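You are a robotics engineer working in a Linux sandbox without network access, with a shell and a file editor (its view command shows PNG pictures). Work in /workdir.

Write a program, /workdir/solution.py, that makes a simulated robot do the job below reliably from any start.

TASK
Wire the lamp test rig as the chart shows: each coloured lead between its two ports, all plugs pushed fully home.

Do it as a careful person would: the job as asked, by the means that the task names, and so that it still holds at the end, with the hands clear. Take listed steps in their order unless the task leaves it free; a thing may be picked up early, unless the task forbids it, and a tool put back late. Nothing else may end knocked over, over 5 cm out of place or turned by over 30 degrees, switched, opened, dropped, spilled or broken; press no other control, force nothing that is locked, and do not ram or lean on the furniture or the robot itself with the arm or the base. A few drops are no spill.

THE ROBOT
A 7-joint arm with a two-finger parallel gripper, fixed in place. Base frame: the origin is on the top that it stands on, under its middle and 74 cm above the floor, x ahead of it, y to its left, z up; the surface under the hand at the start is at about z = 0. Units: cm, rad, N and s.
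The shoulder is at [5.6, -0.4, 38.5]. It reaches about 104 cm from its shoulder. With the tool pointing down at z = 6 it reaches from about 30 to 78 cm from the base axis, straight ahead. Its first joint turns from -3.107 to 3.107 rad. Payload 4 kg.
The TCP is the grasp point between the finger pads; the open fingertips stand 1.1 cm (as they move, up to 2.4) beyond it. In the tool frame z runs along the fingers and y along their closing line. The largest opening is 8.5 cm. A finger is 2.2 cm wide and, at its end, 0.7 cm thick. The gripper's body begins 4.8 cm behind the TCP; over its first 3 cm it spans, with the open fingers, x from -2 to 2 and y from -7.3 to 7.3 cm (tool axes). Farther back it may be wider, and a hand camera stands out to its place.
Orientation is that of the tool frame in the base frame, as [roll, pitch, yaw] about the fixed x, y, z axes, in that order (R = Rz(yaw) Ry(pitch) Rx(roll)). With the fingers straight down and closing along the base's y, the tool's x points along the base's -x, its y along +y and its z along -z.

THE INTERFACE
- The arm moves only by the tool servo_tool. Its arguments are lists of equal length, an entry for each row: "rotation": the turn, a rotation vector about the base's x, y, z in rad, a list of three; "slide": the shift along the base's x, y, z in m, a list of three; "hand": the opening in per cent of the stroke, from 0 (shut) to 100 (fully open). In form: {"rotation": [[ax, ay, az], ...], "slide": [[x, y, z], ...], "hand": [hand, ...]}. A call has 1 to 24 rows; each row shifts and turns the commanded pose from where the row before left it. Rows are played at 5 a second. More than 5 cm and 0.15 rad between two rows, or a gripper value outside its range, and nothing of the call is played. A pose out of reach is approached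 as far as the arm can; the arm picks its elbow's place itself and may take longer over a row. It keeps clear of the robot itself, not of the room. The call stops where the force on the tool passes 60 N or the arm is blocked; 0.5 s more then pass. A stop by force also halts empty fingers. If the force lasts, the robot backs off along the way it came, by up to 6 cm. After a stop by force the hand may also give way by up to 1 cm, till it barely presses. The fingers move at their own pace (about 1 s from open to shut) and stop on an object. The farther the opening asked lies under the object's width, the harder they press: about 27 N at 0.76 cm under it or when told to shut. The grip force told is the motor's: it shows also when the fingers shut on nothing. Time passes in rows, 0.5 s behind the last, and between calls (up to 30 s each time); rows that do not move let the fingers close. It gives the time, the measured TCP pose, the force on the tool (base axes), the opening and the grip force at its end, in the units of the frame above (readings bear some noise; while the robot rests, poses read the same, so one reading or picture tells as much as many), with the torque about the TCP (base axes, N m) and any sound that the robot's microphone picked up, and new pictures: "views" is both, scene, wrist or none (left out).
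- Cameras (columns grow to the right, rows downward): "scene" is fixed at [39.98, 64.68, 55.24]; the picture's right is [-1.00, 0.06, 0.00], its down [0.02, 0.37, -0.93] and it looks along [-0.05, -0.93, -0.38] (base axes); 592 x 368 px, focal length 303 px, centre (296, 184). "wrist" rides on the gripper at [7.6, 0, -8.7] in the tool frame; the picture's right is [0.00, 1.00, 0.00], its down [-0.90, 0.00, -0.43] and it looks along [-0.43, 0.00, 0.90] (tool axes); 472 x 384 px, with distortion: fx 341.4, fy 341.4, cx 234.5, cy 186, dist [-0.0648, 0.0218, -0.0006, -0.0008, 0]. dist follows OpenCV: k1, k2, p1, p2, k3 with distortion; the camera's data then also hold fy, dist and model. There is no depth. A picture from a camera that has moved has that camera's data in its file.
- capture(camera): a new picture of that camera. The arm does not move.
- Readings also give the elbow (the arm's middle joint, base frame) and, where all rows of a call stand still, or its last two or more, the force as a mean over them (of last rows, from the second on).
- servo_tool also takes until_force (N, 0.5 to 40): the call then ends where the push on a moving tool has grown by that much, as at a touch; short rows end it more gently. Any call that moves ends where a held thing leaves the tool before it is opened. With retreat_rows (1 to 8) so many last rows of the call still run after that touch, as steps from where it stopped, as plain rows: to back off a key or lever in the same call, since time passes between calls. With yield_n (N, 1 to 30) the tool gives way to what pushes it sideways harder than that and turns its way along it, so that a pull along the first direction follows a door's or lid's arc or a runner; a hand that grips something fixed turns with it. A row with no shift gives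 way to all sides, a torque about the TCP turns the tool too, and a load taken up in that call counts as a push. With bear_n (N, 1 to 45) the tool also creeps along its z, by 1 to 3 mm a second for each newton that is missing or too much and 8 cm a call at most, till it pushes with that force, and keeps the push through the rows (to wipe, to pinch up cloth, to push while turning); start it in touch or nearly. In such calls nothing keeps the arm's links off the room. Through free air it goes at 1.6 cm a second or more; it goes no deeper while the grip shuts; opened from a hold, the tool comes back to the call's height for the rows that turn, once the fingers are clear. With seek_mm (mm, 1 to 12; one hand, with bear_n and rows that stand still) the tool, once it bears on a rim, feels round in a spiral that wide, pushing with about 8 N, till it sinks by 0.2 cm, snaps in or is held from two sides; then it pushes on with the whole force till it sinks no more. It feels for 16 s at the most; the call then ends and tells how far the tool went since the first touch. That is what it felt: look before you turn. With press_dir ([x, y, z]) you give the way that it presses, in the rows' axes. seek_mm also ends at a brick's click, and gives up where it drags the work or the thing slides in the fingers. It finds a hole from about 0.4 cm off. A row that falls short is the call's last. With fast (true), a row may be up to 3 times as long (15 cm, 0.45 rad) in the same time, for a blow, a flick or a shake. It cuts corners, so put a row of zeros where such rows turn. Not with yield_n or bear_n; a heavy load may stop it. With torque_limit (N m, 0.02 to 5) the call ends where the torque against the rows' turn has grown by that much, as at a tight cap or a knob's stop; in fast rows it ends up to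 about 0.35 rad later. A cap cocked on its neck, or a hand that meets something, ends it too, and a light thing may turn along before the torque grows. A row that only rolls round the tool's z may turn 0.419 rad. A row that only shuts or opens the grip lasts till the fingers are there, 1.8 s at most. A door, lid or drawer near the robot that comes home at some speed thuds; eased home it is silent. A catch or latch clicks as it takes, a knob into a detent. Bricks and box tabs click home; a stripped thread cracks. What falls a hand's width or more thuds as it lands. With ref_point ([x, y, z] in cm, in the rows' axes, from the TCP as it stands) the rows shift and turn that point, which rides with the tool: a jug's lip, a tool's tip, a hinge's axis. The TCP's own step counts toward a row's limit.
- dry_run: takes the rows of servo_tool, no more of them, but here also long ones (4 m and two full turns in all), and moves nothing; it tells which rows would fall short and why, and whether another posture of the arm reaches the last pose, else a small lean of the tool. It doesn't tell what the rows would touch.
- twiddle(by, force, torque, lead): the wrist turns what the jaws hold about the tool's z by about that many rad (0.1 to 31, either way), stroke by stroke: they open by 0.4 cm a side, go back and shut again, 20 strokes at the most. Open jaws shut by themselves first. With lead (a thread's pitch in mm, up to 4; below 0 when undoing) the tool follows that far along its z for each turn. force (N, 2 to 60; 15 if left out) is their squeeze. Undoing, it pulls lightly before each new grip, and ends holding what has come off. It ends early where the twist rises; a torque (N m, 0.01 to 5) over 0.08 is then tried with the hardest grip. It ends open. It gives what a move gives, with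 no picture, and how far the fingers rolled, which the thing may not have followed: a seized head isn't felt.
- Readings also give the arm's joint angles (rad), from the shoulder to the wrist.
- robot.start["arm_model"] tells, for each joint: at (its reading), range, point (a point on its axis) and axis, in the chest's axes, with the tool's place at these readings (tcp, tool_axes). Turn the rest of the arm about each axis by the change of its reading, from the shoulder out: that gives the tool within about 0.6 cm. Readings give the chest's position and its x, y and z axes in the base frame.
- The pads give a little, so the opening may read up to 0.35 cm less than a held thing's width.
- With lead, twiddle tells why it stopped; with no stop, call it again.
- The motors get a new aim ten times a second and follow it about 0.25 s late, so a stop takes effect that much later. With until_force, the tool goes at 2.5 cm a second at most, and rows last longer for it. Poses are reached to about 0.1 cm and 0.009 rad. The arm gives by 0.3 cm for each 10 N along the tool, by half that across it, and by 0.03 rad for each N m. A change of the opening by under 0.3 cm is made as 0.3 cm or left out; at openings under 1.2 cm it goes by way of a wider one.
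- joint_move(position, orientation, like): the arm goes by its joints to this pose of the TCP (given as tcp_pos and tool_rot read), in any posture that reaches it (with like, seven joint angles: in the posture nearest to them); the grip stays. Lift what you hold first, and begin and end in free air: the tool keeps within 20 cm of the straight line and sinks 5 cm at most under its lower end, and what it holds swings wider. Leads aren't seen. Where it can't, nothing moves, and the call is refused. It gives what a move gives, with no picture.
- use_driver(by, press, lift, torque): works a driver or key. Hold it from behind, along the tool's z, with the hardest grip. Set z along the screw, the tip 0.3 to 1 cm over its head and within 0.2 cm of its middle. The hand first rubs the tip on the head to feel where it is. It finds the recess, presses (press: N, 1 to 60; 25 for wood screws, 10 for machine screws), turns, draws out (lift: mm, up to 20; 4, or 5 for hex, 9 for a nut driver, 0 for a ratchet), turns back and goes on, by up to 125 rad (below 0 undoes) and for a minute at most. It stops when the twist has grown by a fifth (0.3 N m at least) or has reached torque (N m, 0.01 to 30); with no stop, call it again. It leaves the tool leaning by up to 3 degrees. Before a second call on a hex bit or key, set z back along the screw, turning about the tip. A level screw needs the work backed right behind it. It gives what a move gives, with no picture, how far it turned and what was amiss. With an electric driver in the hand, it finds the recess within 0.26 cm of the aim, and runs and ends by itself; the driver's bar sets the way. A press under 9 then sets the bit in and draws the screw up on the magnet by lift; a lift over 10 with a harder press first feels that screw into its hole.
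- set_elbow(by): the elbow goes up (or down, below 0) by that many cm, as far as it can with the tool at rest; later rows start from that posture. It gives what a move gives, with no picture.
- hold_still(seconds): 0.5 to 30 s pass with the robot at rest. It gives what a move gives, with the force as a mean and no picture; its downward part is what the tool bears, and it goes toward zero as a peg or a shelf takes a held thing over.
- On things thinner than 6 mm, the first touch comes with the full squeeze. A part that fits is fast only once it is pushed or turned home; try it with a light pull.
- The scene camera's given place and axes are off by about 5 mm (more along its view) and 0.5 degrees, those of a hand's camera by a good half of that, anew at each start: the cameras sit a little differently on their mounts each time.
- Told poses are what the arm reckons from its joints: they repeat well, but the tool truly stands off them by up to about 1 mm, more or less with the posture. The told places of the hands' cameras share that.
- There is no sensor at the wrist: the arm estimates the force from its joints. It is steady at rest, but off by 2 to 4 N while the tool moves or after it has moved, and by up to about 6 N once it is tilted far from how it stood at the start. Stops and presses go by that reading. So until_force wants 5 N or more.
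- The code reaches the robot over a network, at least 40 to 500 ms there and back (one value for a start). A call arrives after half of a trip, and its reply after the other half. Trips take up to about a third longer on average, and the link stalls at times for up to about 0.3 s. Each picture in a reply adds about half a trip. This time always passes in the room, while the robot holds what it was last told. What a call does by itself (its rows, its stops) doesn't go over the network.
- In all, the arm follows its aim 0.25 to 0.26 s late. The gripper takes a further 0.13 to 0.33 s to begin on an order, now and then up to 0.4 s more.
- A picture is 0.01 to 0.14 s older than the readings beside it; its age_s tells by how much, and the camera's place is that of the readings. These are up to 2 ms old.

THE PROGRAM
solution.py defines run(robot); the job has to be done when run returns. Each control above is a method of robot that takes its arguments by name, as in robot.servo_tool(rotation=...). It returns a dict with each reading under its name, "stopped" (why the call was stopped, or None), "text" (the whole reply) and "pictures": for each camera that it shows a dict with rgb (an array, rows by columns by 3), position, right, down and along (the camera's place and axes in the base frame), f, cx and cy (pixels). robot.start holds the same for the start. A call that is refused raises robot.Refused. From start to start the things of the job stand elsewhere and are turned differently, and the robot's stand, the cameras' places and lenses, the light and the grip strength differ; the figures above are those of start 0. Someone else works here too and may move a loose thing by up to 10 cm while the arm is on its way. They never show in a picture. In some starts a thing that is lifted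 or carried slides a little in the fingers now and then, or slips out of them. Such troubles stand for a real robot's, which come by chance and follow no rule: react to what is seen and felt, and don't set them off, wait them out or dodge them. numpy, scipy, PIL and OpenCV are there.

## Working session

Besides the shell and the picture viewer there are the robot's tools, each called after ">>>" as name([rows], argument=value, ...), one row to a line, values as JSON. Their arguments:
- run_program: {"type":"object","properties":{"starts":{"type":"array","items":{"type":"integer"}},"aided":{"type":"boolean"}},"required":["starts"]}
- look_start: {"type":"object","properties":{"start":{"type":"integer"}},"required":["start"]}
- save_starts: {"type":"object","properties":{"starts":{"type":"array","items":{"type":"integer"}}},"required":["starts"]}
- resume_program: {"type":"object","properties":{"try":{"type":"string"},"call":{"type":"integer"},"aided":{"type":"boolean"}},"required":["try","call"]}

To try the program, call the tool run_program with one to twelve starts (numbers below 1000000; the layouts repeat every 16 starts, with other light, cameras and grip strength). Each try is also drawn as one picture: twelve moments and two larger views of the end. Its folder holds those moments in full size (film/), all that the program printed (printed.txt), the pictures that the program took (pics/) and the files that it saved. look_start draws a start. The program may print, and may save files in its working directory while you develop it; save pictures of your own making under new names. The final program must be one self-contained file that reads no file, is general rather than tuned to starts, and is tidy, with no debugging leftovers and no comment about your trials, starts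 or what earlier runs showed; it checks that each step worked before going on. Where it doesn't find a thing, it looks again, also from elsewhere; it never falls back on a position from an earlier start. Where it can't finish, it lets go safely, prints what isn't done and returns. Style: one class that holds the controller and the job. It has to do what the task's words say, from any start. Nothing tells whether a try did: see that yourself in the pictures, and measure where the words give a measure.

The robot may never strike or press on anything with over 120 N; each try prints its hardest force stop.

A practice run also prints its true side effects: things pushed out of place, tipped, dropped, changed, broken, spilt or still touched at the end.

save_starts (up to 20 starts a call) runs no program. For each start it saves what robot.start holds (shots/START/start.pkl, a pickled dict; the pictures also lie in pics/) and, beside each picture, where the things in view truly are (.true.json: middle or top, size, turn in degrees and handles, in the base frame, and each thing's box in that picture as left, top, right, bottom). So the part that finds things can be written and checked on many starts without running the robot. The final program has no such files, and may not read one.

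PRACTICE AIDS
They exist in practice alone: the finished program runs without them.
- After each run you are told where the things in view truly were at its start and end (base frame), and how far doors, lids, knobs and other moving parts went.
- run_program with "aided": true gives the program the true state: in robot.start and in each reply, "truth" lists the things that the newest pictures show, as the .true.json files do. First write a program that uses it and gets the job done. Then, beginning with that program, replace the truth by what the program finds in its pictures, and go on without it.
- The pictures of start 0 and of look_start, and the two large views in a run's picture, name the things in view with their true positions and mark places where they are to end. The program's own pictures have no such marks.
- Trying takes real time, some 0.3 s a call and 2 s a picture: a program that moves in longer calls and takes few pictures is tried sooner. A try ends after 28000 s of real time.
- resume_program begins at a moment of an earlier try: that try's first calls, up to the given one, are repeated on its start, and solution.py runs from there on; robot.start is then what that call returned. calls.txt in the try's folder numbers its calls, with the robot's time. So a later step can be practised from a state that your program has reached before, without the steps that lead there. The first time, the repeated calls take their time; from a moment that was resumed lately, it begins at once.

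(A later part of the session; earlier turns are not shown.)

>>> run_program(starts=[108,109,110,111,112,113,114,115])

```text
start 108: the program ran to its end; ended at 1319 s after 490 calls; force stops 0; side effects: none; picture: runs/033_start108/film.png
truly, at the start (base frame, cm): red test lead middle [43.4, 32.8, 0.3]; red banana plug middle [56.3, 20.0, 0.7], turned 45.0 degrees; red banana plug middle [30.5, 45.6, 0.7], turned 44.0 degrees; yellow test lead middle [39.6, 26.8, 0.3]; yellow banana plug middle [52.0, 13.5, 0.7], turned -128.0 degrees; yellow banana plug middle [27.2, 40.0, 0.7], turned 10.0 degrees; green test lead middle [50.6, 36.8, 0.3]; green banana plug middle [62.8, 23.4, 0.7], turned 20.0 degrees; green banana plug middle [38.3, 50.2, 0.7], turned -9.0 degrees; blue test lead middle [46.9, 25.4, 0.3]; blue banana plug middle [60.1, 13.0, 0.7], turned -122.0 degrees; blue banana plug middle [33.7, 37.9, 0.7], turned -123.0 degrees; black test lead middle [50.7, 30.1, 0.3]; black banana plug middle [63.2, 16.9, 0.7], turned 21.0 degrees; black banana plug middle [38.1, 43.2, 0.7], turned -8.0 degrees; wiring chart middle [25.9, 5.9, 15.4], turned 134.0 degrees
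truly, at the end (base frame, cm): red test lead middle [51.5, 20.8, 2.4]; yellow test lead middle [46.3, 27.0, 2.1]; yellow banana plug middle [44.0, 19.0, 4.2], turned -108.0 degrees; yellow banana plug middle [34.6, 28.5, 4.2], turned -39.0 degrees; green test lead middle [37.1, 39.5, 2.3]; green banana plug middle [31.6, 31.4, 4.2], turned 83.0 degrees; green banana plug middle [28.3, 34.7, 4.2], turned 128.0 degrees; blue test lead middle [39.3, 32.5, 3.2]; blue banana plug middle [40.8, 22.2, 4.2], turned -69.0 degrees; blue banana plug middle [25.4, 37.6, 4.2], turned 133.0 degrees; black test lead middle [50.7, 22.1, 3.5]; black banana plug middle [37.8, 25.2, 4.2], turned -17.0 degrees; wiring chart middle [25.9, 5.9, 15.4], turned 134.0 degrees
Done: all leads are wired as the chart shows, and all plugs are home.

start 109: the program ran to its end; ended at 944 s after 346 calls; force stops 0; side effects: none; picture: runs/033_start109/film.png
truly, at the start (base frame, cm): red test lead middle [54.0, 30.8, 0.3]; red banana plug middle [54.0, 12.6, 0.7], turned 12.0 degrees; red banana plug middle [54.0, 48.9, 0.7], turned 6.0 degrees; yellow test lead middle [47.6, 28.5, 0.3]; yellow banana plug middle [47.5, 10.4, 0.7], turned -171.0 degrees; yellow banana plug middle [47.6, 46.7, 0.7], turned -33.0 degrees; green test lead middle [61.3, 33.1, 0.3]; green banana plug middle [61.3, 15.0, 0.7], turned -23.0 degrees; green banana plug middle [61.3, 51.3, 0.7], turned -52.0 degrees; blue test lead middle [50.9, 26.4, 0.3]; blue banana plug middle [50.9, 8.2, 0.7], turned -169.0 degrees; blue banana plug middle [50.9, 44.5, 0.7], turned -170.0 degrees; black test lead middle [57.8, 29.3, 0.3]; black banana plug middle [58.3, 11.2, 0.7], turned -21.0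 degrees; black banana plug middle [57.3, 47.5, 0.7], turned -50.0 degrees; wiring chart middle [19.9, 32.0, 15.4], turned 85.0 degrees
truly, at the end (base frame, cm): red banana plug middle [44.6, 9.3, 4.2], turned 143.0 degrees; yellow test lead middle [52.9, 31.9, 3.2]; yellow banana plug middle [44.6, 22.3, 4.2], turned -92.0 degrees; yellow banana plug middle [44.6, 35.7, 4.2], turned 91.0 degrees; green test lead middle [54.3, 42.0, 2.3]; green banana plug middle [44.6, 39.9, 4.2], turned -139.0 degrees; green banana plug middle [44.6, 44.5, 4.2], turned 46.0 degrees; blue test lead middle [51.7, 36.3, 2.7]; blue banana plug middle [44.6, 26.9, 4.2], turned 109.0 degrees; blue banana plug middle [44.6, 48.7, 4.2], turned 90.0 degrees; black test lead middle [53.2, 22.2, 2.7]; black banana plug middle [44.6, 31.1, 4.2], turned 26.0 degrees; wiring chart middle [19.9, 32.0, 15.4], turned 85.0 degrees
Done: all leads are wired as the chart shows, and all plugs are home.

start 110: the program ran to its end; ended at 910 s after 383 calls; force stops 0; side effects: none; picture: runs/033_start110/film.png
truly, at the start (base frame, cm): red test lead middle [16.4, 60.0, 0.3]; red banana plug middle [29.2, 47.1, 0.7], turned 57.0 degrees; red banana plug middle [3.6, 72.8, 0.7], turned 51.0 degrees; yellow test lead middle [10.2, 54.6, 0.3]; yellow banana plug middle [23.0, 41.7, 0.7], turned -126.0 degrees; yellow banana plug middle [-2.5, 67.5, 0.7], turned 11.0 degrees; green test lead middle [21.3, 65.3, 0.3]; green banana plug middle [33.9, 52.3, 0.7], turned 22.0 degrees; green banana plug middle [8.6, 78.3, 0.7], turned -8.0 degrees; blue test lead middle [15.8, 55.6, 0.3]; blue banana plug middle [28.4, 42.5, 0.7], turned -125.0 degrees; blue banana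 plug middle [3.2, 68.7, 0.7], turned -126.0 degrees; black test lead middle [20.3, 61.9, 0.3]; black banana plug middle [32.8, 48.8, 0.7], turned 21.0 degrees; black banana plug middle [7.7, 75.0, 0.7], turned -8.0 degrees; address label middle [30.4, 19.8, 7.5], turned 135.0 degrees
truly, at the end (base frame, cm): red test lead middle [28.8, 47.8, 2.3]; red banana plug middle [24.9, 38.1, 4.2], turned -46.0 degrees; red banana plug middle [18.7, 44.3, 4.2], turned -66.0 degrees; yellow test lead middle [16.1, 59.5, 3.2]; yellow banana plug middle [15.7, 47.3, 4.2], turned 133.0 degrees; yellow banana plug middle [6.3, 56.8, 4.2], turned 135.0 degrees; green test lead middle [8.9, 67.7, 2.3]; green banana plug middle [3.3, 59.7, 4.2], turned -79.0 degrees; green banana plug middle [0.0, 63.0, 4.2], turned 58.0 degrees; blue test lead middle [10.8, 62.4, 2.4]; blue banana plug middle [12.5, 50.5, 4.2], turned -53.0 degrees; blue banana plug middle [-2.9, 65.9, 4.2], turned 135.0 degrees; black test lead middle [22.2, 52.8, 2.5]; black banana plug middle [22.0, 41.1, 4.2], turned -111.0 degrees; black banana plug middle [9.5, 53.5, 4.2], turned -32.0 degrees; wiring chart middle [-4.7, 34.3, 15.4], turned 138.0 degrees
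Done: all leads are wired as the chart shows, and all plugs are home.

start 111: the program ran to its end; ended at 896 s after 376 calls; force stops 0; side effects: none; picture: runs/033_start111/film.png
truly, at the start (base frame, cm): red test lead middle [18.0, 45.1, 0.3]; red banana plug middle [30.4, 31.9, 0.7], turned -5.0 degrees; red banana plug middle [4.9, 57.7, 0.7], turned 17.0 degrees; yellow test lead middle [12.6, 53.6, 0.3]; yellow banana plug middle [25.9, 41.2, 0.7], turned -105.0 degrees; yellow banana plug middle [-0.8, 65.7, 0.7], turned 44.0 degrees; green test lead middle [24.3, 62.9, 0.3]; green banana plug middle [36.5, 49.5, 0.7], turned 20.0 degrees; green banana plug middle [12.0, 76.2, 0.7], turned -9.0 degrees; blue test lead middle [15.3, 58.8, 0.3]; blue banana plug middle [27.8, 45.8, 0.7], turned -125.0 degrees; blue banana plug middle [2.7, 71.9, 0.7], turned -126.0 degrees; black test lead middle [21.9, 58.3, 0.3]; black banana plug middle [34.7, 45.4, 0.7], turned 22.0 degrees; black banana plug middle [9.1, 71.1, 0.7], turned -7.0 degrees; wiring chart middle [-9.9, 36.2, 15.4], turned 137.0 degrees
truly, at the end (base frame, cm): red test lead middle [23.0, 49.5, 2.9]; red banana plug middle [24.9, 38.1, 4.2], turned -54.0 degrees; red banana plug middle [18.7, 44.3, 4.2], turned 135.0 degrees; yellow test lead middle [15.9, 59.6, 2.0]; yellow banana plug middle [15.7, 47.3, 4.2], turned -66.0 degrees; yellow banana plug middle [6.2, 56.8, 4.2], turned 135.0 degrees; green test lead middle [8.9, 67.7, 2.3]; green banana plug middle [3.3, 59.7, 4.2], turned -60.0 degrees; green banana plug middle [0.0, 63.0, 4.2], turned 134.0 degrees; blue test lead middle [10.7, 60.8, 2.7]; blue banana plug middle [12.5, 50.5, 4.2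], turned -35.0 degrees; blue banana plug middle [-2.9, 65.9, 4.2], turned -13.0 degrees; black test lead middle [22.2, 53.4, 3.0]; black banana plug middle [22.0, 41.0, 4.2], turned -50.0 degrees; black banana plug middle [9.5, 53.5, 4.2], turned 129.0 degrees; wiring chart middle [-9.9, 36.2, 15.4], turned 137.0 degrees
Done: all leads are wired as the chart shows, and all plugs are home.

start 112: the program ran to its end; ended at 996 s after 377 calls; force stops 0; side effects: none; picture: runs/033_start112/film.png
truly, at the start (base frame, cm): red test lead middle [59.0, -14.2, 0.3]; red banana plug middle [59.0, -32.4, 0.7], turned 12.0 degrees; red banana plug middle [59.0, 3.9, 0.7], turned 6.0 degrees; yellow test lead middle [51.0, -17.0, 0.3]; yellow banana plug middle [51.5, -35.2, 0.7], turned -169.0 degrees; yellow banana plug middle [50.5, 1.1, 0.7], turned -32.0 degrees; green test lead middle [66.1, -13.1, 0.3]; green banana plug middle [66.5, -31.2, 0.7], turned -21.0 degrees; green banana plug middle [65.8, 5.0, 0.7], turned -51.0 degrees; blue test lead middle [55.5, -16.8, 0.3]; blue banana plug middle [55.6, -34.9, 0.7], turned -168.0 degrees; blue banana plug middle [55.4, 1.3, 0.7], turned -170.0 degrees; black test lead middle [64.1, -19.9, 0.3]; black banana plug middle [63.9, -38.0, 0.7], turned -23.0 degrees; black banana plug middle [64.2, -1.7, 0.7], turned -52.0 degrees
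truly, at the end (base frame, cm): red test lead middle [59.1, -31.5, 2.3]; red banana plug middle [49.5, -35.7, 4.2], turned -93.0 degrees; red banana plug middle [49.5, -26.9, 4.2], turned 136.0 degrees; yellow test lead middle [58.4, -14.4, 3.1]; yellow banana plug middle [49.5, -22.7, 4.2], turned 84.0 degrees; yellow banana plug middle [49.6, -9.3, 4.2], turned 90.0 degrees; green test lead middle [59.2, -3.3, 2.3]; green banana plug middle [49.5, -5.1, 4.2], turned -103.0 degrees; green banana plug middle [49.6, -0.5, 4.2], turned 56.0 degrees; blue test lead middle [56.6, -8.7, 2.5]; blue banana plug middle [49.6, -18.1, 4.2], turned 90.0 degrees; blue banana plug middle [49.6, 3.7, 4.2], turned 90.0 degrees; black test lead middle [58.3, -22.9, 2.4]; black banana plug middle [49.6, -31.5, 4.2], turned -146.0 degrees; black banana plug middle [49.5, -13.9, 4.2], turned 85.0 degrees; wiring chart middle [24.9, -17.9, 15.4], turned 95.0 degrees
Done: all leads are wired as the chart shows, and all plugs are home.

start 113: the program ran to its end; ended at 1412 s after 604 calls; force stops 0; side effects: none; picture: runs/033_start113/film.png
truly, at the start (base frame, cm): red test lead middle [16.4, 60.0, 0.3]; red banana plug middle [29.2, 47.1, 0.7], turned 57.0 degrees; red banana plug middle [3.5, 72.8, 0.7], turned 51.0 degrees; yellow test lead middle [9.8, 56.2, 0.3]; yellow banana plug middle [22.2, 43.0, 0.7], turned -128.0 degrees; yellow banana plug middle [-2.6, 69.5, 0.7], turned 10.0 degrees; green test lead middle [22.0, 65.8, 0.3]; green banana plug middle [34.9, 53.0, 0.7], turned 23.0 degrees; green banana plug middle [9.0, 78.5, 0.7], turned -6.0 degrees; blue test lead middle [19.2, 52.5, 0.3]; blue banana plug middle [31.1,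 38.9, 0.7], turned -128.0 degrees; blue banana plug middle [7.3, 66.2, 0.7], turned -129.0 degrees; black test lead middle [22.9, 60.0, 0.3]; black banana plug middle [35.9, 47.3, 0.7], turned 23.0 degrees; black banana plug middle [9.9, 72.7, 0.7], turned -6.0 degrees; wiring chart middle [-6.6, 35.0, 15.4], turned 133.0 degrees
truly, at the end (base frame, cm): red test lead middle [29.1, 47.3, 2.2]; red banana plug middle [24.9, 38.1, 4.2], turned -45.0 degrees; red banana plug middle [18.7, 44.3, 4.2], turned -178.0 degrees; yellow test lead middle [15.3, 59.7, 2.7]; yellow banana plug middle [15.7, 47.3, 4.2], turned -48.0 degrees; yellow banana plug middle [6.2, 56.8, 4.2], turned -43.0 degrees; green test lead middle [8.4, 68.3, 2.4]; green banana plug middle [3.3, 59.7, 4.2], turned 135.0 degrees; green banana plug middle [0.0, 63.0, 4.2], turned 135.0 degrees; blue test lead middle [10.8, 63.0, 2.5]; blue banana plug middle [12.5, 50.5, 4.2], turned 154.0 degrees; blue banana plug middle [-2.9, 65.9, 4.2], turned 134.0 degrees; black test lead middle [22.4, 52.9, 2.6]; black banana plug middle [22.0, 41.1, 4.2], turned -93.0 degrees; black banana plug middle [9.6, 53.5, 4.2], turned 126.0 degrees; wiring chart middle [-6.6, 35.0, 15.4], turned 133.0 degrees
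Done: all leads are wired as the chart shows, and all plugs are home.

start 114: the program ran to its end; ended at 898 s after 371 calls; force stops 0; side effects: none; picture: runs/033_start114/film.png
truly, at the start (base frame, cm): red test lead middle [59.0, -14.2, 0.3]; red banana plug middle [59.0, -32.4, 0.7], turned 12.0 degrees; red banana plug middle [59.0, 3.9, 0.7], turned 6.0 degrees; yellow test lead middle [51.5, -13.6, 0.3]; yellow banana plug middle [50.5, -31.7, 0.7], turned -174.0 degrees; yellow banana plug middle [52.5, 4.5, 0.7], turned -36.0 degrees; green test lead middle [66.2, -15.4, 0.3]; green banana plug middle [66.0, -33.6, 0.7], turned -23.0 degrees; green banana plug middle [66.3, 2.7, 0.7], turned -52.0 degrees; blue test lead middle [55.5, -19.0, 0.3]; blue banana plug middle [55.4, -37.2, 0.7], turned -169.0 degrees; blue banana plug middle [55.7, -0.9, 0.7], turned -171.0 degrees; black test lead middle [62.2, -19.2, 0.3]; black banana plug middle [62.0, -37.3, 0.7], turned -23.0 degrees; black banana plug middle [62.4, -1.0, 0.7], turned -53.0 degrees; wiring chart middle [25.7, -18.1, 15.4], turned 84.0 degrees
truly, at the end (base frame, cm): red test lead middle [59.2, -31.7, 2.5]; red banana plug middle [49.5, -35.7, 4.2], turned -91.0 degrees; red banana plug middle [49.5, -26.9, 4.2], turned -91.0 degrees; yellow test lead middle [57.5, -15.5, 3.5]; yellow banana plug middle [49.5, -22.7, 4.2], turned 108.0 degrees; yellow banana plug middle [49.6, -9.3, 4.2], turned -76.0 degrees; green test lead middle [59.2, -3.3, 2.3]; green banana plug middle [49.6, -5.1, 4.2], turned -173.0 degrees; green banana plug middle [49.6, -0.5, 4.2], turned 44.0 degrees; blue test lead middle [56.5, -8.7, 2.2]; blue banana plug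 middle [49.5, -18.1, 4.2], turned -99.0 degrees; blue banana plug middle [49.6, 3.7, 4.2], turned 89.0 degrees; black test lead middle [58.2, -21.4, 2.8]; black banana plug middle [49.5, -31.5, 4.2], turned 174.0 degrees; black banana plug middle [49.5, -13.9, 4.2], turned -93.0 degrees; wiring chart middle [25.7, -18.1, 15.4], turned 84.0 degrees
Done: all leads are wired as the chart shows, and all plugs are home.

start 115: the program ran to its end; ended at 1652 s after 666 calls; force stops 0; side effects: none; picture: runs/033_start115/film.png
truly, at the start (base frame, cm): red test lead middle [16.4, 60.0, 0.3]; red banana plug middle [29.2, 47.1, 0.7], turned 57.0 degrees; red banana plug middle [3.5, 72.8, 0.7], turned 51.0 degrees; yellow test lead middle [14.7, 52.6, 0.3]; yellow banana plug middle [27.4, 39.6, 0.7], turned -126.0 degrees; yellow banana plug middle [2.0, 65.6, 0.7], turned 11.0 degrees; green test lead middle [21.8, 65.9, 0.3]; green banana plug middle [34.5, 52.9, 0.7], turned 22.0 degrees; green banana plug middle [9.1, 78.9, 0.7], turned -8.0 degrees; blue test lead middle [16.9, 55.1, 0.3]; blue banana plug middle [29.7, 42.3, 0.7], turned -165.0 degrees; blue banana plug middle [4.0, 67.9, 0.7], turned -136.0 degrees; black test lead middle [22.8, 59.4, 0.3]; black banana plug middle [35.4, 46.4, 0.7], turned 21.0 degrees; black banana plug middle [10.2, 72.5, 0.7], turned -8.0 degrees; address label middle [30.4, 19.8, 7.5], turned 135.0 degrees
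truly, at the end (base frame, cm): red test lead middle [23.1, 48.6, 2.6]; red banana plug middle [24.9, 38.1, 4.2], turned -153.0 degrees; red banana plug middle [18.7, 44.3, 4.2], turned 136.0 degrees; yellow test lead middle [15.0, 56.7, 2.6]; yellow banana plug middle [15.7, 47.3, 4.2], turned -50.0 degrees; yellow banana plug middle [6.2, 56.7, 4.2], turned 134.0 degrees; green test lead middle [7.4, 66.7, 2.3]; green banana plug middle [3.3, 59.7, 4.2], turned -55.0 degrees; green banana plug middle [0.0, 63.0, 4.2], turned 98.0 degrees; blue test lead middle [10.8, 60.9, 3.2]; blue banana plug middle [12.5, 50.5, 4.2], turned -96.0 degrees; blue banana plug middle [-2.9, 65.9, 4.2], turned 134.0 degrees; black test lead middle [22.5, 51.2, 2.7]; black banana plug middle [21.9, 41.1, 4.2], turned 135.0 degrees; black banana plug middle [9.5, 53.5, 4.2], turned 135.0 degrees; wiring chart middle [-9.8, 35.5, 15.4], turned 140.0 degrees
Done: all leads are wired as the chart shows, and all plugs are home.
```

```bash
cd /workdir && python sm.py '033_*' | cut -c1-260
```

```text
033_start108 home [-1.47 -0.01 -0.01] [0.05 0.06 0.04] margin 0.9 yel6 
  #16 yel3(2,-18,1.0;0.77) pull 
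  #18 yel3(10,-12,0.7;0.81) no take 
  #21 yel3(10,-12,0.7;0.81) pull stop(F 18,-6,0.4) yel3 blu4 blu9 bla5 bla1 
  #48 red0(10,-14,1.6;0.86) stop(F 10,-14,0.8) take failed 0.88 0.23 no take 
  #51 red0(10,-14,1.7;0.84) park stop(F 11,-16,6.6) stop(F 11,-16,6.4) stop(F 10,-16,0.9) 
  #55 red0(8,-16,1.3;0.85) park red0 
  #63 red2(10,9,-1.3;0.79) pull stop(F 11,5,2.0) stop(F 11,5,2.1) 
  #65 red2(10,9,-1.2;0.76) park red2 gre8 
  #79 gre7(17,-12,1.7;0.86) OK gaps {6: 0.06, 3: -0.03, 4: -0.03, 9: 0. reseat 1 0.15 <18:19/1.53 21:20/1.54 24:22/1.55> MISS gaps {6: 0.06, 3: -0.03, 4: -0.03, 9: -0 
  filled 10 t=1319
033_start109 home [-1.4   0.    0.02] [0.03 0.04 0.05] margin 0.8 yel3 yel6 blu4 blu9 bla5 bla1 
  #41 red0(11,-16,1.6;0.85) stop(F 10,-16,0.4) OK 
  #46 red2(12,9,-1.4;0.77) stop(F 11,10,0.6) park fell red2 gre8 
  #59 gre7(18,-12,1.7;0.87) OK gaps {3: -0.03, 6: 0.03, 4: -0.03, 9: -0 
  filled 10 t=944
033_start110 home [-1.44 -0.01  0.03] [0.04 0.04 0.05] margin 0.77 
  #11 yel3(2,-15,1.6;0.84) roll [  1.53 -15.44   1.44   0.     0.2  rolled [  5.01 -15.4    1.14   0.     0. yel6 yel3 blu4 blu9 bla5 bla1 red0 
  #48 red2(12,9,-1.4;0.77) park red2 
  #60 gre8(18,20,-1.6;0.87) park gre8 
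  #68 gre7(17,-12,1.7;0.86) OK gaps {6: -0.06, 3: -0.03, 4: -0.09, 9: - 
  filled 10 t=910
033_start111 home [-1.47 -0.02  0.02] [0.04 0.03 0.03] margin 0.84 red0 
  #16 red2(1,8,-1.3;0.81) pull red2 
  #23 yel3(4,-18,1.6;0.82) park yel3 
  #31 yel6(3,14,-0.8;0.84) park yel6 blu4 blu9 bla5 bla1 gre8 
  #64 gre7(17,-12,1.7;0.88) OK gaps {0: -0.0, 2: -0.0, 3: -0.0, 6: -0.0 
  filled 10 t=896
033_start112 home [-1.46 -0.03  0.01] [0.06 0.03 0.03] margin 1.1 
  #11 yel6(2,17,-1.5;0.85) roll [ 1.41 16.88  1.51  0.    0.3   0.  rolled [ 4.83 16.93  1.01 -0.01  0.31 -0 yel6 
  #18 yel3(4,-20,1.0;0.86) park yel3 blu4 
  #33 blu9(7,19,-1.6;0.89) stop(F 7,18,0.2) OK bla5 bla1 red0 
  #53 red2(12,9,-1.4;0.78) park red2 gre8 
  #67 gre7(18,-12,1.7;0.87) OK gaps {6: -0.03, 3: -0.03, 4: -0.03, 9: 0 
  filled 10 t=996
033_start113 home [-1.39  0.01  0.  ] [0.05 0.02 0.03] margin 1.14 
  #11 yel3(3,-14,1.6;0.85) pull stop(F 4,-3,0.6) take failed 0.34 0.00 no take yel6 
  #18 yel3(2,-17,0.9;0.82) pull yel3 blu4 blu9 bla5 bla1 
  #45 red0(10,-16,1.6;0.86) park red0 
  #54 red2(12,9,-1.4;0.74) pull 
  #59 gre8(18,20,-1.5;0.89) pull gre8 
  #72 gre7(19,-11,1.7;0.88) OK gaps {6: -0.03, 3: -0.03, 4: -0.03, 9: - anew red 0 park 
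  #90 red0(14,-21,1.1;0.89) OK gaps {6: -0.0, 3: -0.03, 4: -0.0, 9: -0. anew red 0 park red0 
  #113 red2(16,7,-1.5;0.88) OK gaps {6: -0.03, 3: -0.0, 4: -0.0, 9: -0. 
  filled 10 t=1412
033_start114 home [-1.41  0.    0.02] [0.02 0.04 0.03] margin 0.87 yel6 
  #16 yel3(2,-17,1.0;0.76) pull yel3 blu4 
  #28 blu9(8,18,-1.6;0.89) stop(F 8,18,0.8) take failed 0.87 0.99 no take 
  #31 blu9(8,18,-1.6;0.90) park blu9 bla5 bla1 red0 red2 gre8 
  #64 gre7(17,-12,1.7;0.87) OK gaps {6: -0.03, 3: -0.06, 4: -0.06, 9: - 
  filled 10 t=898
033_start115 home [-1.41  0.02  0.01] [0.08 0.02 0.04] margin 0.77 
  #11 yel3(4,-20,1.6;0.84) stop( the held thing left th 4,-20,2.9) dropped [  4.29 -19.82   2.93   1.58  -0 absent 3 gaps {3: 1.47} yel3 
  #22 yel6(4,17,-1.1;0.88) park stop(: the held thing left t 12,11,2.5) 
  #26 yel6(14,13,-1.3;0.82) pull 
  #28 yel6(11,8,-1.5;0.82) pull stop(F 19,-9,0.4) 
  #33 yel6(14,1,-1.0;0.85) pull stop(F 9,-14,0.5) 
  #38 yel6(16,-11,-2.6;0.87) park yel6 blu4 blu9 bla5 
  #73 bla1(11,-26,1.4;0.67) park bla1 red0 
  #89 gre8(19,20,-1.6;0.87) park stop( the held thing left th 19,18,1.8) fell 
  #95 gre8(19,20,-1.6;0.88) pull 
  #97 red2(11,8,-1.3;0.72) park 
  #100 red2(16,7,-1.6;0.86) <18:19/0.76 21:21/0.82 24:23/0.85> MISS stop( it sank and bears agai 3,-11,3.8) seek OK 
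  #106 gre7(16,-13,2.0;0.87) OK gaps {3: 0.03, 6: -0.09, 4: -0.0, 9: -0. anew green 7 park gre8 
  #129 gre7(15,-1,1.2;0.86) OK gaps {3: 0.03, 6: -0.03, 4: -0.06, 9: -0 
  filled 10 t=1652
```

```bash
cd /workdir && ls && wc -l src/*.py && cat build.sh
```

```text
base_dev.py
build.sh
crop.py
data.py
ed.py
geo.py
held.pkl
kin.py
lg.sh
lib.py
mk_held.py
mont.py
old
pics
runs
shots
show.py
sm.py
solution.py
src
start0
t_coarse.py
t_h2.py
t_h3.py
t_held.py
t_insp.py
t_insp2.py
t_plan.py
t_plugs.py
t_ports.py
t_reg.py
t_shape.py
t_shape2.py
t_view.py
t_x.py
t_zoom.py
truth.py
v
  152 src/00_head.py
  179 src/10_motion.py
   69 src/20_rig.py
   45 src/25_ports.py
   52 src/30_chart.py
  116 src/40_bench.py
   65 src/45_measure.py
  165 src/50_grasp.py
  110 src/60_handle.py
  139 src/70_insert.py
  150 src/80_job.py
    9 src/dev_anew.py
   31 src/dev_base.py
    3 src/dev_cap.py
   45 src/dev_collect.py
   48 src/dev_jam.py
   15 src/dev_proud.py
   18 src/dev_pull.py
   37 src/dev_run.py
   17 src/dev_seek.py
   43 src/dev_t.py
 1508 total
#!/bin/bash
# usage: build.sh [extra tail files]
cd /workdir; cat src/[0-8]*.py > lib.py; cat lib.py "${@:-src/90_run.py}" > solution.py
```

```bash
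cd /workdir && cat src/00_head.py src/10_motion.py
```

```text
"""Wire the lamp test rig as its chart shows.

The job is worked out in the rig's own frame: the origin lies on the bench under the middle of the
front panel, x points out of the panel, y runs from the supply to the lamp and z is up (cm, rad).
A pose of the hand is [x, y, z, yaw, pitch, roll] of the point midway between the fingertips.
At yaw 0 the hand camera is on the side away from the rig and a held plug points at the panel.
"""
from itertools import product
from types import SimpleNamespace

import cv2
import numpy as np
from scipy.optimize import least_squares
from scipy.spatial.transform import Rotation

# The rig: five boxes in a row, each with a plus and a minus port.
BOX_PITCH, BOX_WIDTH, BOX_DEPTH, BOX_TOP = 8.8, 8.3, 8.0, 6.3
BOX_TINTS = [(0.85, -0.1, -0.3), (0.0, 0.03, -0.4), (-0.45, 0.45, -0.25), (0.35, -0.9, 0.0), (-0.6, -0.4, -0.25)]
WOOD_TINT = (0.2, -0.35, 0.1)
PORT_Y = np.array([(box - 2) * BOX_PITCH + side for box in range(5) for side in (-2.1, 2.1)])
PORT_Z, PORT_RADIUS, PORT_RIM = 4.2, 0.85, 0.1
RIG_END = 2 * BOX_PITCH + BOX_WIDTH / 2
PORT_NAMES = [f"{box} {sign}" for box in ("supply", "switch", "meter", "resistor", "lamp") for sign in "+-"]
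CHART_TINTS = {"red": (0.9, 0.0), "yellow": (0.25, -0.9), "green": (-0.6, -0.35), "blue": (-0.4, 0.55), "black": (0, 0)}

# The plugs, and the plan view of the bench in which they are sought.
PLUG_RADIUS, BODY, PIN, CABLE_RADIUS, CABLE_LENGTH = 0.65, 2.7, 1.5, 0.2, 31.0
PLUG_LINES = [  # One side's edges, seen from behind and above: (x from the body's middle, radius, degrees from the top).
    [(-1.35, 0.667, -22.5), (-1.35, 0.667, 22.5), (-1.35, 0.667, 67.5), (-0.15, 0.667, 67.5), (1.05, 0.667, 67.5)],
    [(1.05, 0.667, -22.5), (1.05, 0.667, 22.5), (1.05, 0.667, 67.5)],
    [(-1.35, 0.667, 22.5), (-0.15, 0.667, 22.5), (1.05, 0.667, 22.5)],
    [(1.38, 0.56, -22.5), (1.38, 0.56, 22.5), (1.38, 0.56, 67.5)],
    [(1.05, 0.667, 112.5), (1.38, 0.56, 112.5), (1.38, 0.52, 135)],
    [(2.28, 0.26, -15), (2.28, 0.26, 15), (2.28, 0.26, 50)],
    [(1.72, 0.33, 97), (2.28, 0.26, 100), (2.28, 0.26, 135)],
    [(-1.95, 0.19, 90), (-2.71, 0.19, 90)],
    [(-2.93, 0.11, -45), (-2.93, 0.11, 45)]]
BENCH_EDGE = 21.5
CELL, MAP_CORNER, MAP_SHAPE = 0.08, np.array([-6.0, -40.0]), (400, 1000)

# The hand and the arm.
TIP, STROKE = 2.4, 8.5
FINGERS_DOWN = np.diag([1.0, -1.0, -1.0])
CAMERA_PLACE, CAMERA_LEAN = np.array([7.6, 0.0, -8.7 - TIP]), 0.445
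READY_OPENING, MAX_STRETCH, MAX_TWIST = 2.3, 71.0, 2.8
CARRY_HEIGHT, CLEAR_HEIGHT, TOP_HEIGHT = 7.3, 21.0, 40.0
MOUNT_DOUBT = np.array([0.4, 0.4, 0.6, 0.01, 0.01, 0.01])
JOINT_GIVE = np.array([0.7, 0.7, 0.7, 0.7, 3.6, 3.6, 3.6]) * 1e-3

# The job.
MAX_STEPS, PATIENCE, MAX_GAP = 80, 6, 0.13


def turn_z(angle):
    c, s = np.cos(angle), np.sin(angle)
    return np.array([[c, -s, 0.0], [s, c, 0.0], [0.0, 0.0, 1.0]])


def wrap(angle):
    return (angle + np.pi) % (2 * np.pi) - np.pi


def hand_axes(yaw, pitch, roll):
    """The hand's own frame, x to its camera and z up its fingers: a pitch leans it to the camera's side."""
    return Rotation.from_euler("ZXY", [yaw, roll, pitch]).as_matrix()


def tool_axes(yaw, pitch, roll):
    return hand_axes(yaw, pitch, roll) @ FINGERS_DOWN


def level(yaw):
    return np.array([np.cos(yaw), np.sin(yaw), 0.0])


def blend(first, second, share):
    """A pose between two others; its lean changes evenly in the room, which keeps the wrist within their reach."""
    pose = first + share * (second - first)
    leans = [turn_z(end[3] - pose[3])[:2, :2] @ end[:3:-1] for end in (first, second)]
    pose[:3:-1] = leans[0] + share * (leans[1] - leans[0])
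    return pose


def clearance(pose, opening, points):
    """Least distance of points from the outline of the hand and its camera; below zero inside it."""
    x, y, z = ((points - pose[:3]) @ tool_axes(*pose[3:])).T
    half_x = np.interp(-z, [3.4, 3.7, 9.7, 10.0], [1.1, 2.0, 2.0, 5.7])
    half_y = np.interp(-z, [0, 1.05, 4.7, 5.2, 9.7], [*(opening / 2 + np.array([0.75, 1.45, 2.9, 3.15])), 6.9])
    hand = np.max([abs(x) - half_x, abs(y) - half_y, z], axis=0)
    camera = np.max([abs(x - 7.5) - 3.2, abs(y) - 4.5, z + 9.3], axis=0)
    return np.min(np.minimum(hand, camera), initial=np.inf)


def project(view, points):
    """Pixels of points; those behind the camera or far to its side land outside the picture."""
    local = (np.asarray(points, float) - view.position) @ view.axes
    depth = np.maximum(local[..., 2], 1e-6)
    x, y = np.clip(local[..., 0] / depth, -2, 2), np.clip(local[..., 1] / depth, -2, 2)
    k1, k2, p1, p2, k3 = view.dist
    r = x * x + y * y
    gain = 1 + r * (k1 + r * (k2 + r * k3))
    u = x * gain + 2 * p1 * x * y + p2 * (r + 2 * x * x)
    v = y * gain + p1 * (r + 2 * y * y) + 2 * p2 * x * y
    return np.stack([u, v], -1) * view.focal + view.centre


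def sample(view, image, points, outside=0.0):
    """Values of an image of this view at a two-dimensional array of points."""
    pixels = project(view, points).astype(np.float32)
    return cv2.remap(image, pixels[..., 0], pixels[..., 1], cv2.INTER_LINEAR, borderValue=(outside,) * 4)


def grid(origin, down, across, rows, columns):
    """Points at origin + row * down + column * across."""
    rows, columns = np.asarray(rows, float), np.asarray(columns, float)
    return np.asarray(origin, float) + rows[:, None, None] * down + columns[None, :, None] * across


def ramp(values, low, high):
    return np.clip((values - low) / (high - low), 0, 1)


def bump(values):
    return np.exp(-np.square(values))


def backdrop(values, seen, width):
    """What is left of a plan view when all rises narrower than width are cut off."""
    square = np.ones((round(width / CELL) | 1,) * 2)
    low = cv2.erode(np.where(seen, cv2.blur(values, (3, 3)), np.float32(9)), square)
    return cv2.dilate(np.where(seen, low, np.float32(-9)), square)


def fill_gaps(values, width):
    """A plan view with all dips narrower than width filled, such as the gleam on a plug."""
    return cv2.morphologyEx(np.float32(values), cv2.MORPH_CLOSE, np.ones((round(width / CELL) | 1,) * 2))


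def vertex(values):
    """Where the parabola through three values peaks, from the middle one."""
    return 0.5 * (values[0] - values[2]) / min(values[0] - 2 * values[1] + values[2], -1e-9)


def tints(rgb):
    """Log red/green, log blue/green and log brightness; shade changes only the last."""
    rgb = rgb.astype(np.float32) + 6
    return np.stack([np.log(rgb[..., 0] / rgb[..., 1]), np.log(rgb[..., 2] / rgb[..., 1]), np.log(rgb.mean(-1))], -1)


EX, EY, EZ = np.eye(3)


class Wiring:
    """Controller and job."""

    def __init__(self, robot):
        self.robot = robot
        self.reading = robot.start
        self.origin, self.heading = np.zeros(3), 0.0
        self.mount = np.zeros(6)
        self.opening = STROKE
        self.aim = self.tcp_pose()
        model = robot.start["arm_model"]
        self.shoulder = np.array([*model["point"][0][:2], model["point"][1][2]]) + robot.start["chest position"]
        self.wrist_length = np.linalg.norm(np.subtract(model["tcp"], model["point"][5]))
        self.heard = ""
        self.wood = np.float32([*WOOD_TINT[:2], 4.8])
        self.chart, self.filled, self.proud = {}, {}, []
        self.setbacks, self.failed_grasps = dict.fromkeys(CHART_TINTS, 0), []

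    # ------------------------------------------------------------------ moving

    def tcp_pose(self):
        """Measured place and axes of the TCP in the base frame."""
        return np.array(self.reading["tcp_pos"]), Rotation.from_euler("xyz", self.reading["tool_rot"]).as_matrix()

    def to_base(self, pose):
        axes = turn_z(self.heading) @ tool_axes(*pose[3:])
        return self.origin + turn_z(self.heading) @ pose[:3] - TIP * axes[:, 2], axes

    def from_base(self, place, axes):
        back = turn_z(-self.heading)
        tip = back @ (place + TIP * axes[:, 2] - self.origin)
        yaw, roll, pitch = Rotation.from_matrix(back @ axes @ FINGERS_DOWN).as_euler("ZXY")
        return np.array([*tip, self.unwind(yaw, tip), pitch, roll])

    def pose(self):
        return self.from_base(*self.tcp_pose())

    def outward(self, point):
        """Direction from the arm's first joint to a point: the yaw at which the last joint is centred."""
        ray = np.asarray(point[:3]) - turn_z(-self.heading) @ (self.shoulder - self.origin)
        return np.arctan2(ray[1], ray[0])

    def unwind(self, yaw, point):
        return self.outward(point) + wrap(yaw - self.outward(point))

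    def stretch(self, pose):
        """Distance of the wrist from the shoulder."""
        place, axes = self.to_base(pose)
        return np.linalg.norm(place - self.wrist_length * axes[:, 2] - self.shoulder)

    def play(self, targets, rest=0, **options):
        """Send one row for each TCP pose of the base frame; False if the arm stopped early."""
        targets = list(targets) + [targets[-1]] * rest
        hand = float(np.clip(100 * self.opening / STROKE, 0, 100))
        for first in range(0, len(targets), 24):
            chain = [self.aim] + targets[first:first + 24]
            self.reading = self.robot.servo_tool(
                rotation=[Rotation.from_matrix(b[1] @ a[1].T).as_rotvec().tolist() for a, b in zip(chain, chain[1:])],
                slide=[((b[0] - a[0]) / 100).tolist() for a, b in zip(chain, chain[1:])],
                hand=[hand] * (len(chain) - 1), **options)
            self.heard += "".join(line for line in self.reading["text"].splitlines() if line.startswith("heard"))
            if self.reading["stopped"]:
                self.aim = self.tcp_pose()
                return False
            self.aim = chain[-1]
        return True

    def move(self, pose, step=4.0, **options):
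        """Go to a pose on a straight line, in rows of at most step cm; True if the hand gets there."""
        self.aim, start, pose = self.tcp_pose(), self.pose(), np.array(pose, float)
        pose[3] = self.unwind(pose[3], pose)
        turn = 1.2 * abs(pose[3] - start[3]) + np.linalg.norm(blend(start, pose, 1e-3)[4:] - start[4:]) * 1e3
        count = int(max((np.linalg.norm((pose - start)[:3]) + TIP * turn) / step, turn / 0.14)) + 1
        self.play([self.to_base(blend(start, pose, (k + 1) / count)) for k in range(count)], **options)
        miss = abs(self.pose() - pose)
        return not self.reading["stopped"] and miss[:3].max() < 0.6 and miss[3:].max() < 0.08

    def creep(self, pose, force=9, step=1.5, **options):
        """Move among the cables, stopping at a pull or touch; one stop may be a cable that then slides off."""
        if self.move(pose, step, until_force=force, **options):
            return True
        return "left the tool" not in str(self.reading["stopped"]) and self.move(pose, step, until_force=force, **options)

    def grip(self, opening, **options):
        self.opening = opening
        return self.play([self.aim], rest=1, **options)

    def reachable(self, pose):
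        return self.stretch(pose) < MAX_STRETCH and abs(wrap(pose[3] - self.outward(pose))) < MAX_TWIST

    def rise(self, height):
        """Go straight up; where a cable holds the hand, give it slack, turn and work the fingers to shed it."""
        for turn, opening in ((0, self.opening), (0.4, 4.0), (-0.8, 0.6), (0.8, 4.0), (-0.4, 0.6)):
            pose = self.pose()
            if pose[2] > height - 1:
                break
            if turn:
                self.log("snagged")
                pose += [0, 0, min(10 - pose[2], 0) / 2, turn, 0, 0]
                self.creep(pose)
                self.grip(opening)
            self.creep([*pose[:2], height, *pose[3:]])

    def visit(self, pose, **options):
        """Go to a pose by a way that passes over all cables."""
        self.rise(CLEAR_HEIGHT)
        if pose[2] >= CLEAR_HEIGHT:
            return self.move(pose, **options)
        self.move([*pose[:2], CLEAR_HEIGHT, *pose[3:]])
        return self.creep(pose, **options)

    def linkage(self, angles):
        """At these joint angles: a point on each joint's axis, those axes, and the TCP's pose, all in the base frame."""
        model = self.robot.start["arm_model"]
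        turn, shift, pivots, axes = np.eye(3), np.array(self.reading["chest position"], float), [], []
        for pivot, axis, rest, angle in zip(model["point"], model["axis"], model["at"], angles):
            pivots.append(turn @ pivot + shift)
            axes.append(turn @ axis)
            joint = Rotation.from_rotvec(np.multiply(axis, angle - rest)).as_matrix()
            turn, shift = turn @ joint, shift + turn @ (pivot - joint @ pivot)
        return np.array(pivots), np.array(axes), (turn @ model["tcp"] + shift, turn @ np.transpose(model["tool_axes"]))

    def by_joints(self, tcp, posture):
        """Go by the joints to a TCP pose of the base frame, near this posture; False if there is no way."""
        try:
            self.reading = self.robot.joint_move(position=tcp[0].tolist(), like=posture.tolist(),
                                                 orientation=Rotation.from_matrix(tcp[1]).as_euler("xyz").tolist())
        except self.robot.Refused:
            return False
        self.aim = self.tcp_pose()
        return not self.reading["stopped"]

    def swing(self, pose):
        """Go to a high pose with the elbow up and the wrist unwound; where the stand is in the way, over its top."""
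        posture = np.array([wrap(self.heading + self.outward(pose)), 0.6, 0, 1.1, 0, 1.4, wrap(pose[3] - self.outward(pose))])
        if self.by_joints(self.to_base(pose), posture):
            return True
        self.log("swing refused")
        present = np.array(self.reading["joint angles"])
        up, down = (np.linspace(ends, [ends[0], 0, 0, 0.15, 0, 0.3, ends[6]], 5)[1:] for ends in (present, posture))
        for angles in (*up, *down[::-1]):
            self.by_joints(self.linkage(angles)[2], angles)
        return self.by_joints(self.to_base(pose), posture)

    # ------------------------------------------------------------------ pictures

    @staticmethod
    def vantage(point, distance, yaw, slant, rise=0.2):
        """The pose that sees a point from this distance, slant off the vertical, rise above the picture's middle."""
        pitch = slant + rise - CAMERA_LEAN
        camera = point + distance * (np.sin(slant) * level(yaw) + np.cos(slant) * EZ)
        return np.array([*(camera - tool_axes(yaw, pitch, 0) @ CAMERA_PLACE), yaw, pitch, 0.0])

    def make_view(self, picture, on_hand=True):
        view = SimpleNamespace(
            rgb=np.asarray(picture["rgb"]), on_hand=on_hand, tcp=self.tcp_pose(), opening=self.reading["grip_width"],
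            told=(np.array(picture["position"], float), np.array([picture[k] for k in ("right", "down", "along")], float).T),
            focal=np.array([picture["f"], picture.get("fy", picture["f"])]), centre=np.array([picture["cx"], picture["cy"]]),
            dist=np.array(picture.get("dist", np.zeros(5)), float))
        return self.place_view(view)

    def place_view(self, view):
        """Put the camera into the rig frame, corrected by what is known of its mount."""
        position, axes = view.told
        if view.on_hand:
            position = position + axes @ self.mount[:3]
            axes = axes @ Rotation.from_rotvec(self.mount[3:]).as_matrix()
        back = turn_z(-self.heading)
        view.position, view.axes = back @ (position - self.origin), back @ axes
        return view

    def picture(self):
        """The hand camera's view from where the hand is."""
        self.play([self.aim], views="wrist")
        return self.make_view(self.reading["pictures"]["wrist"])

    def look(self, pose):
        self.visit(pose, rest=2)
        return self.picture()
```

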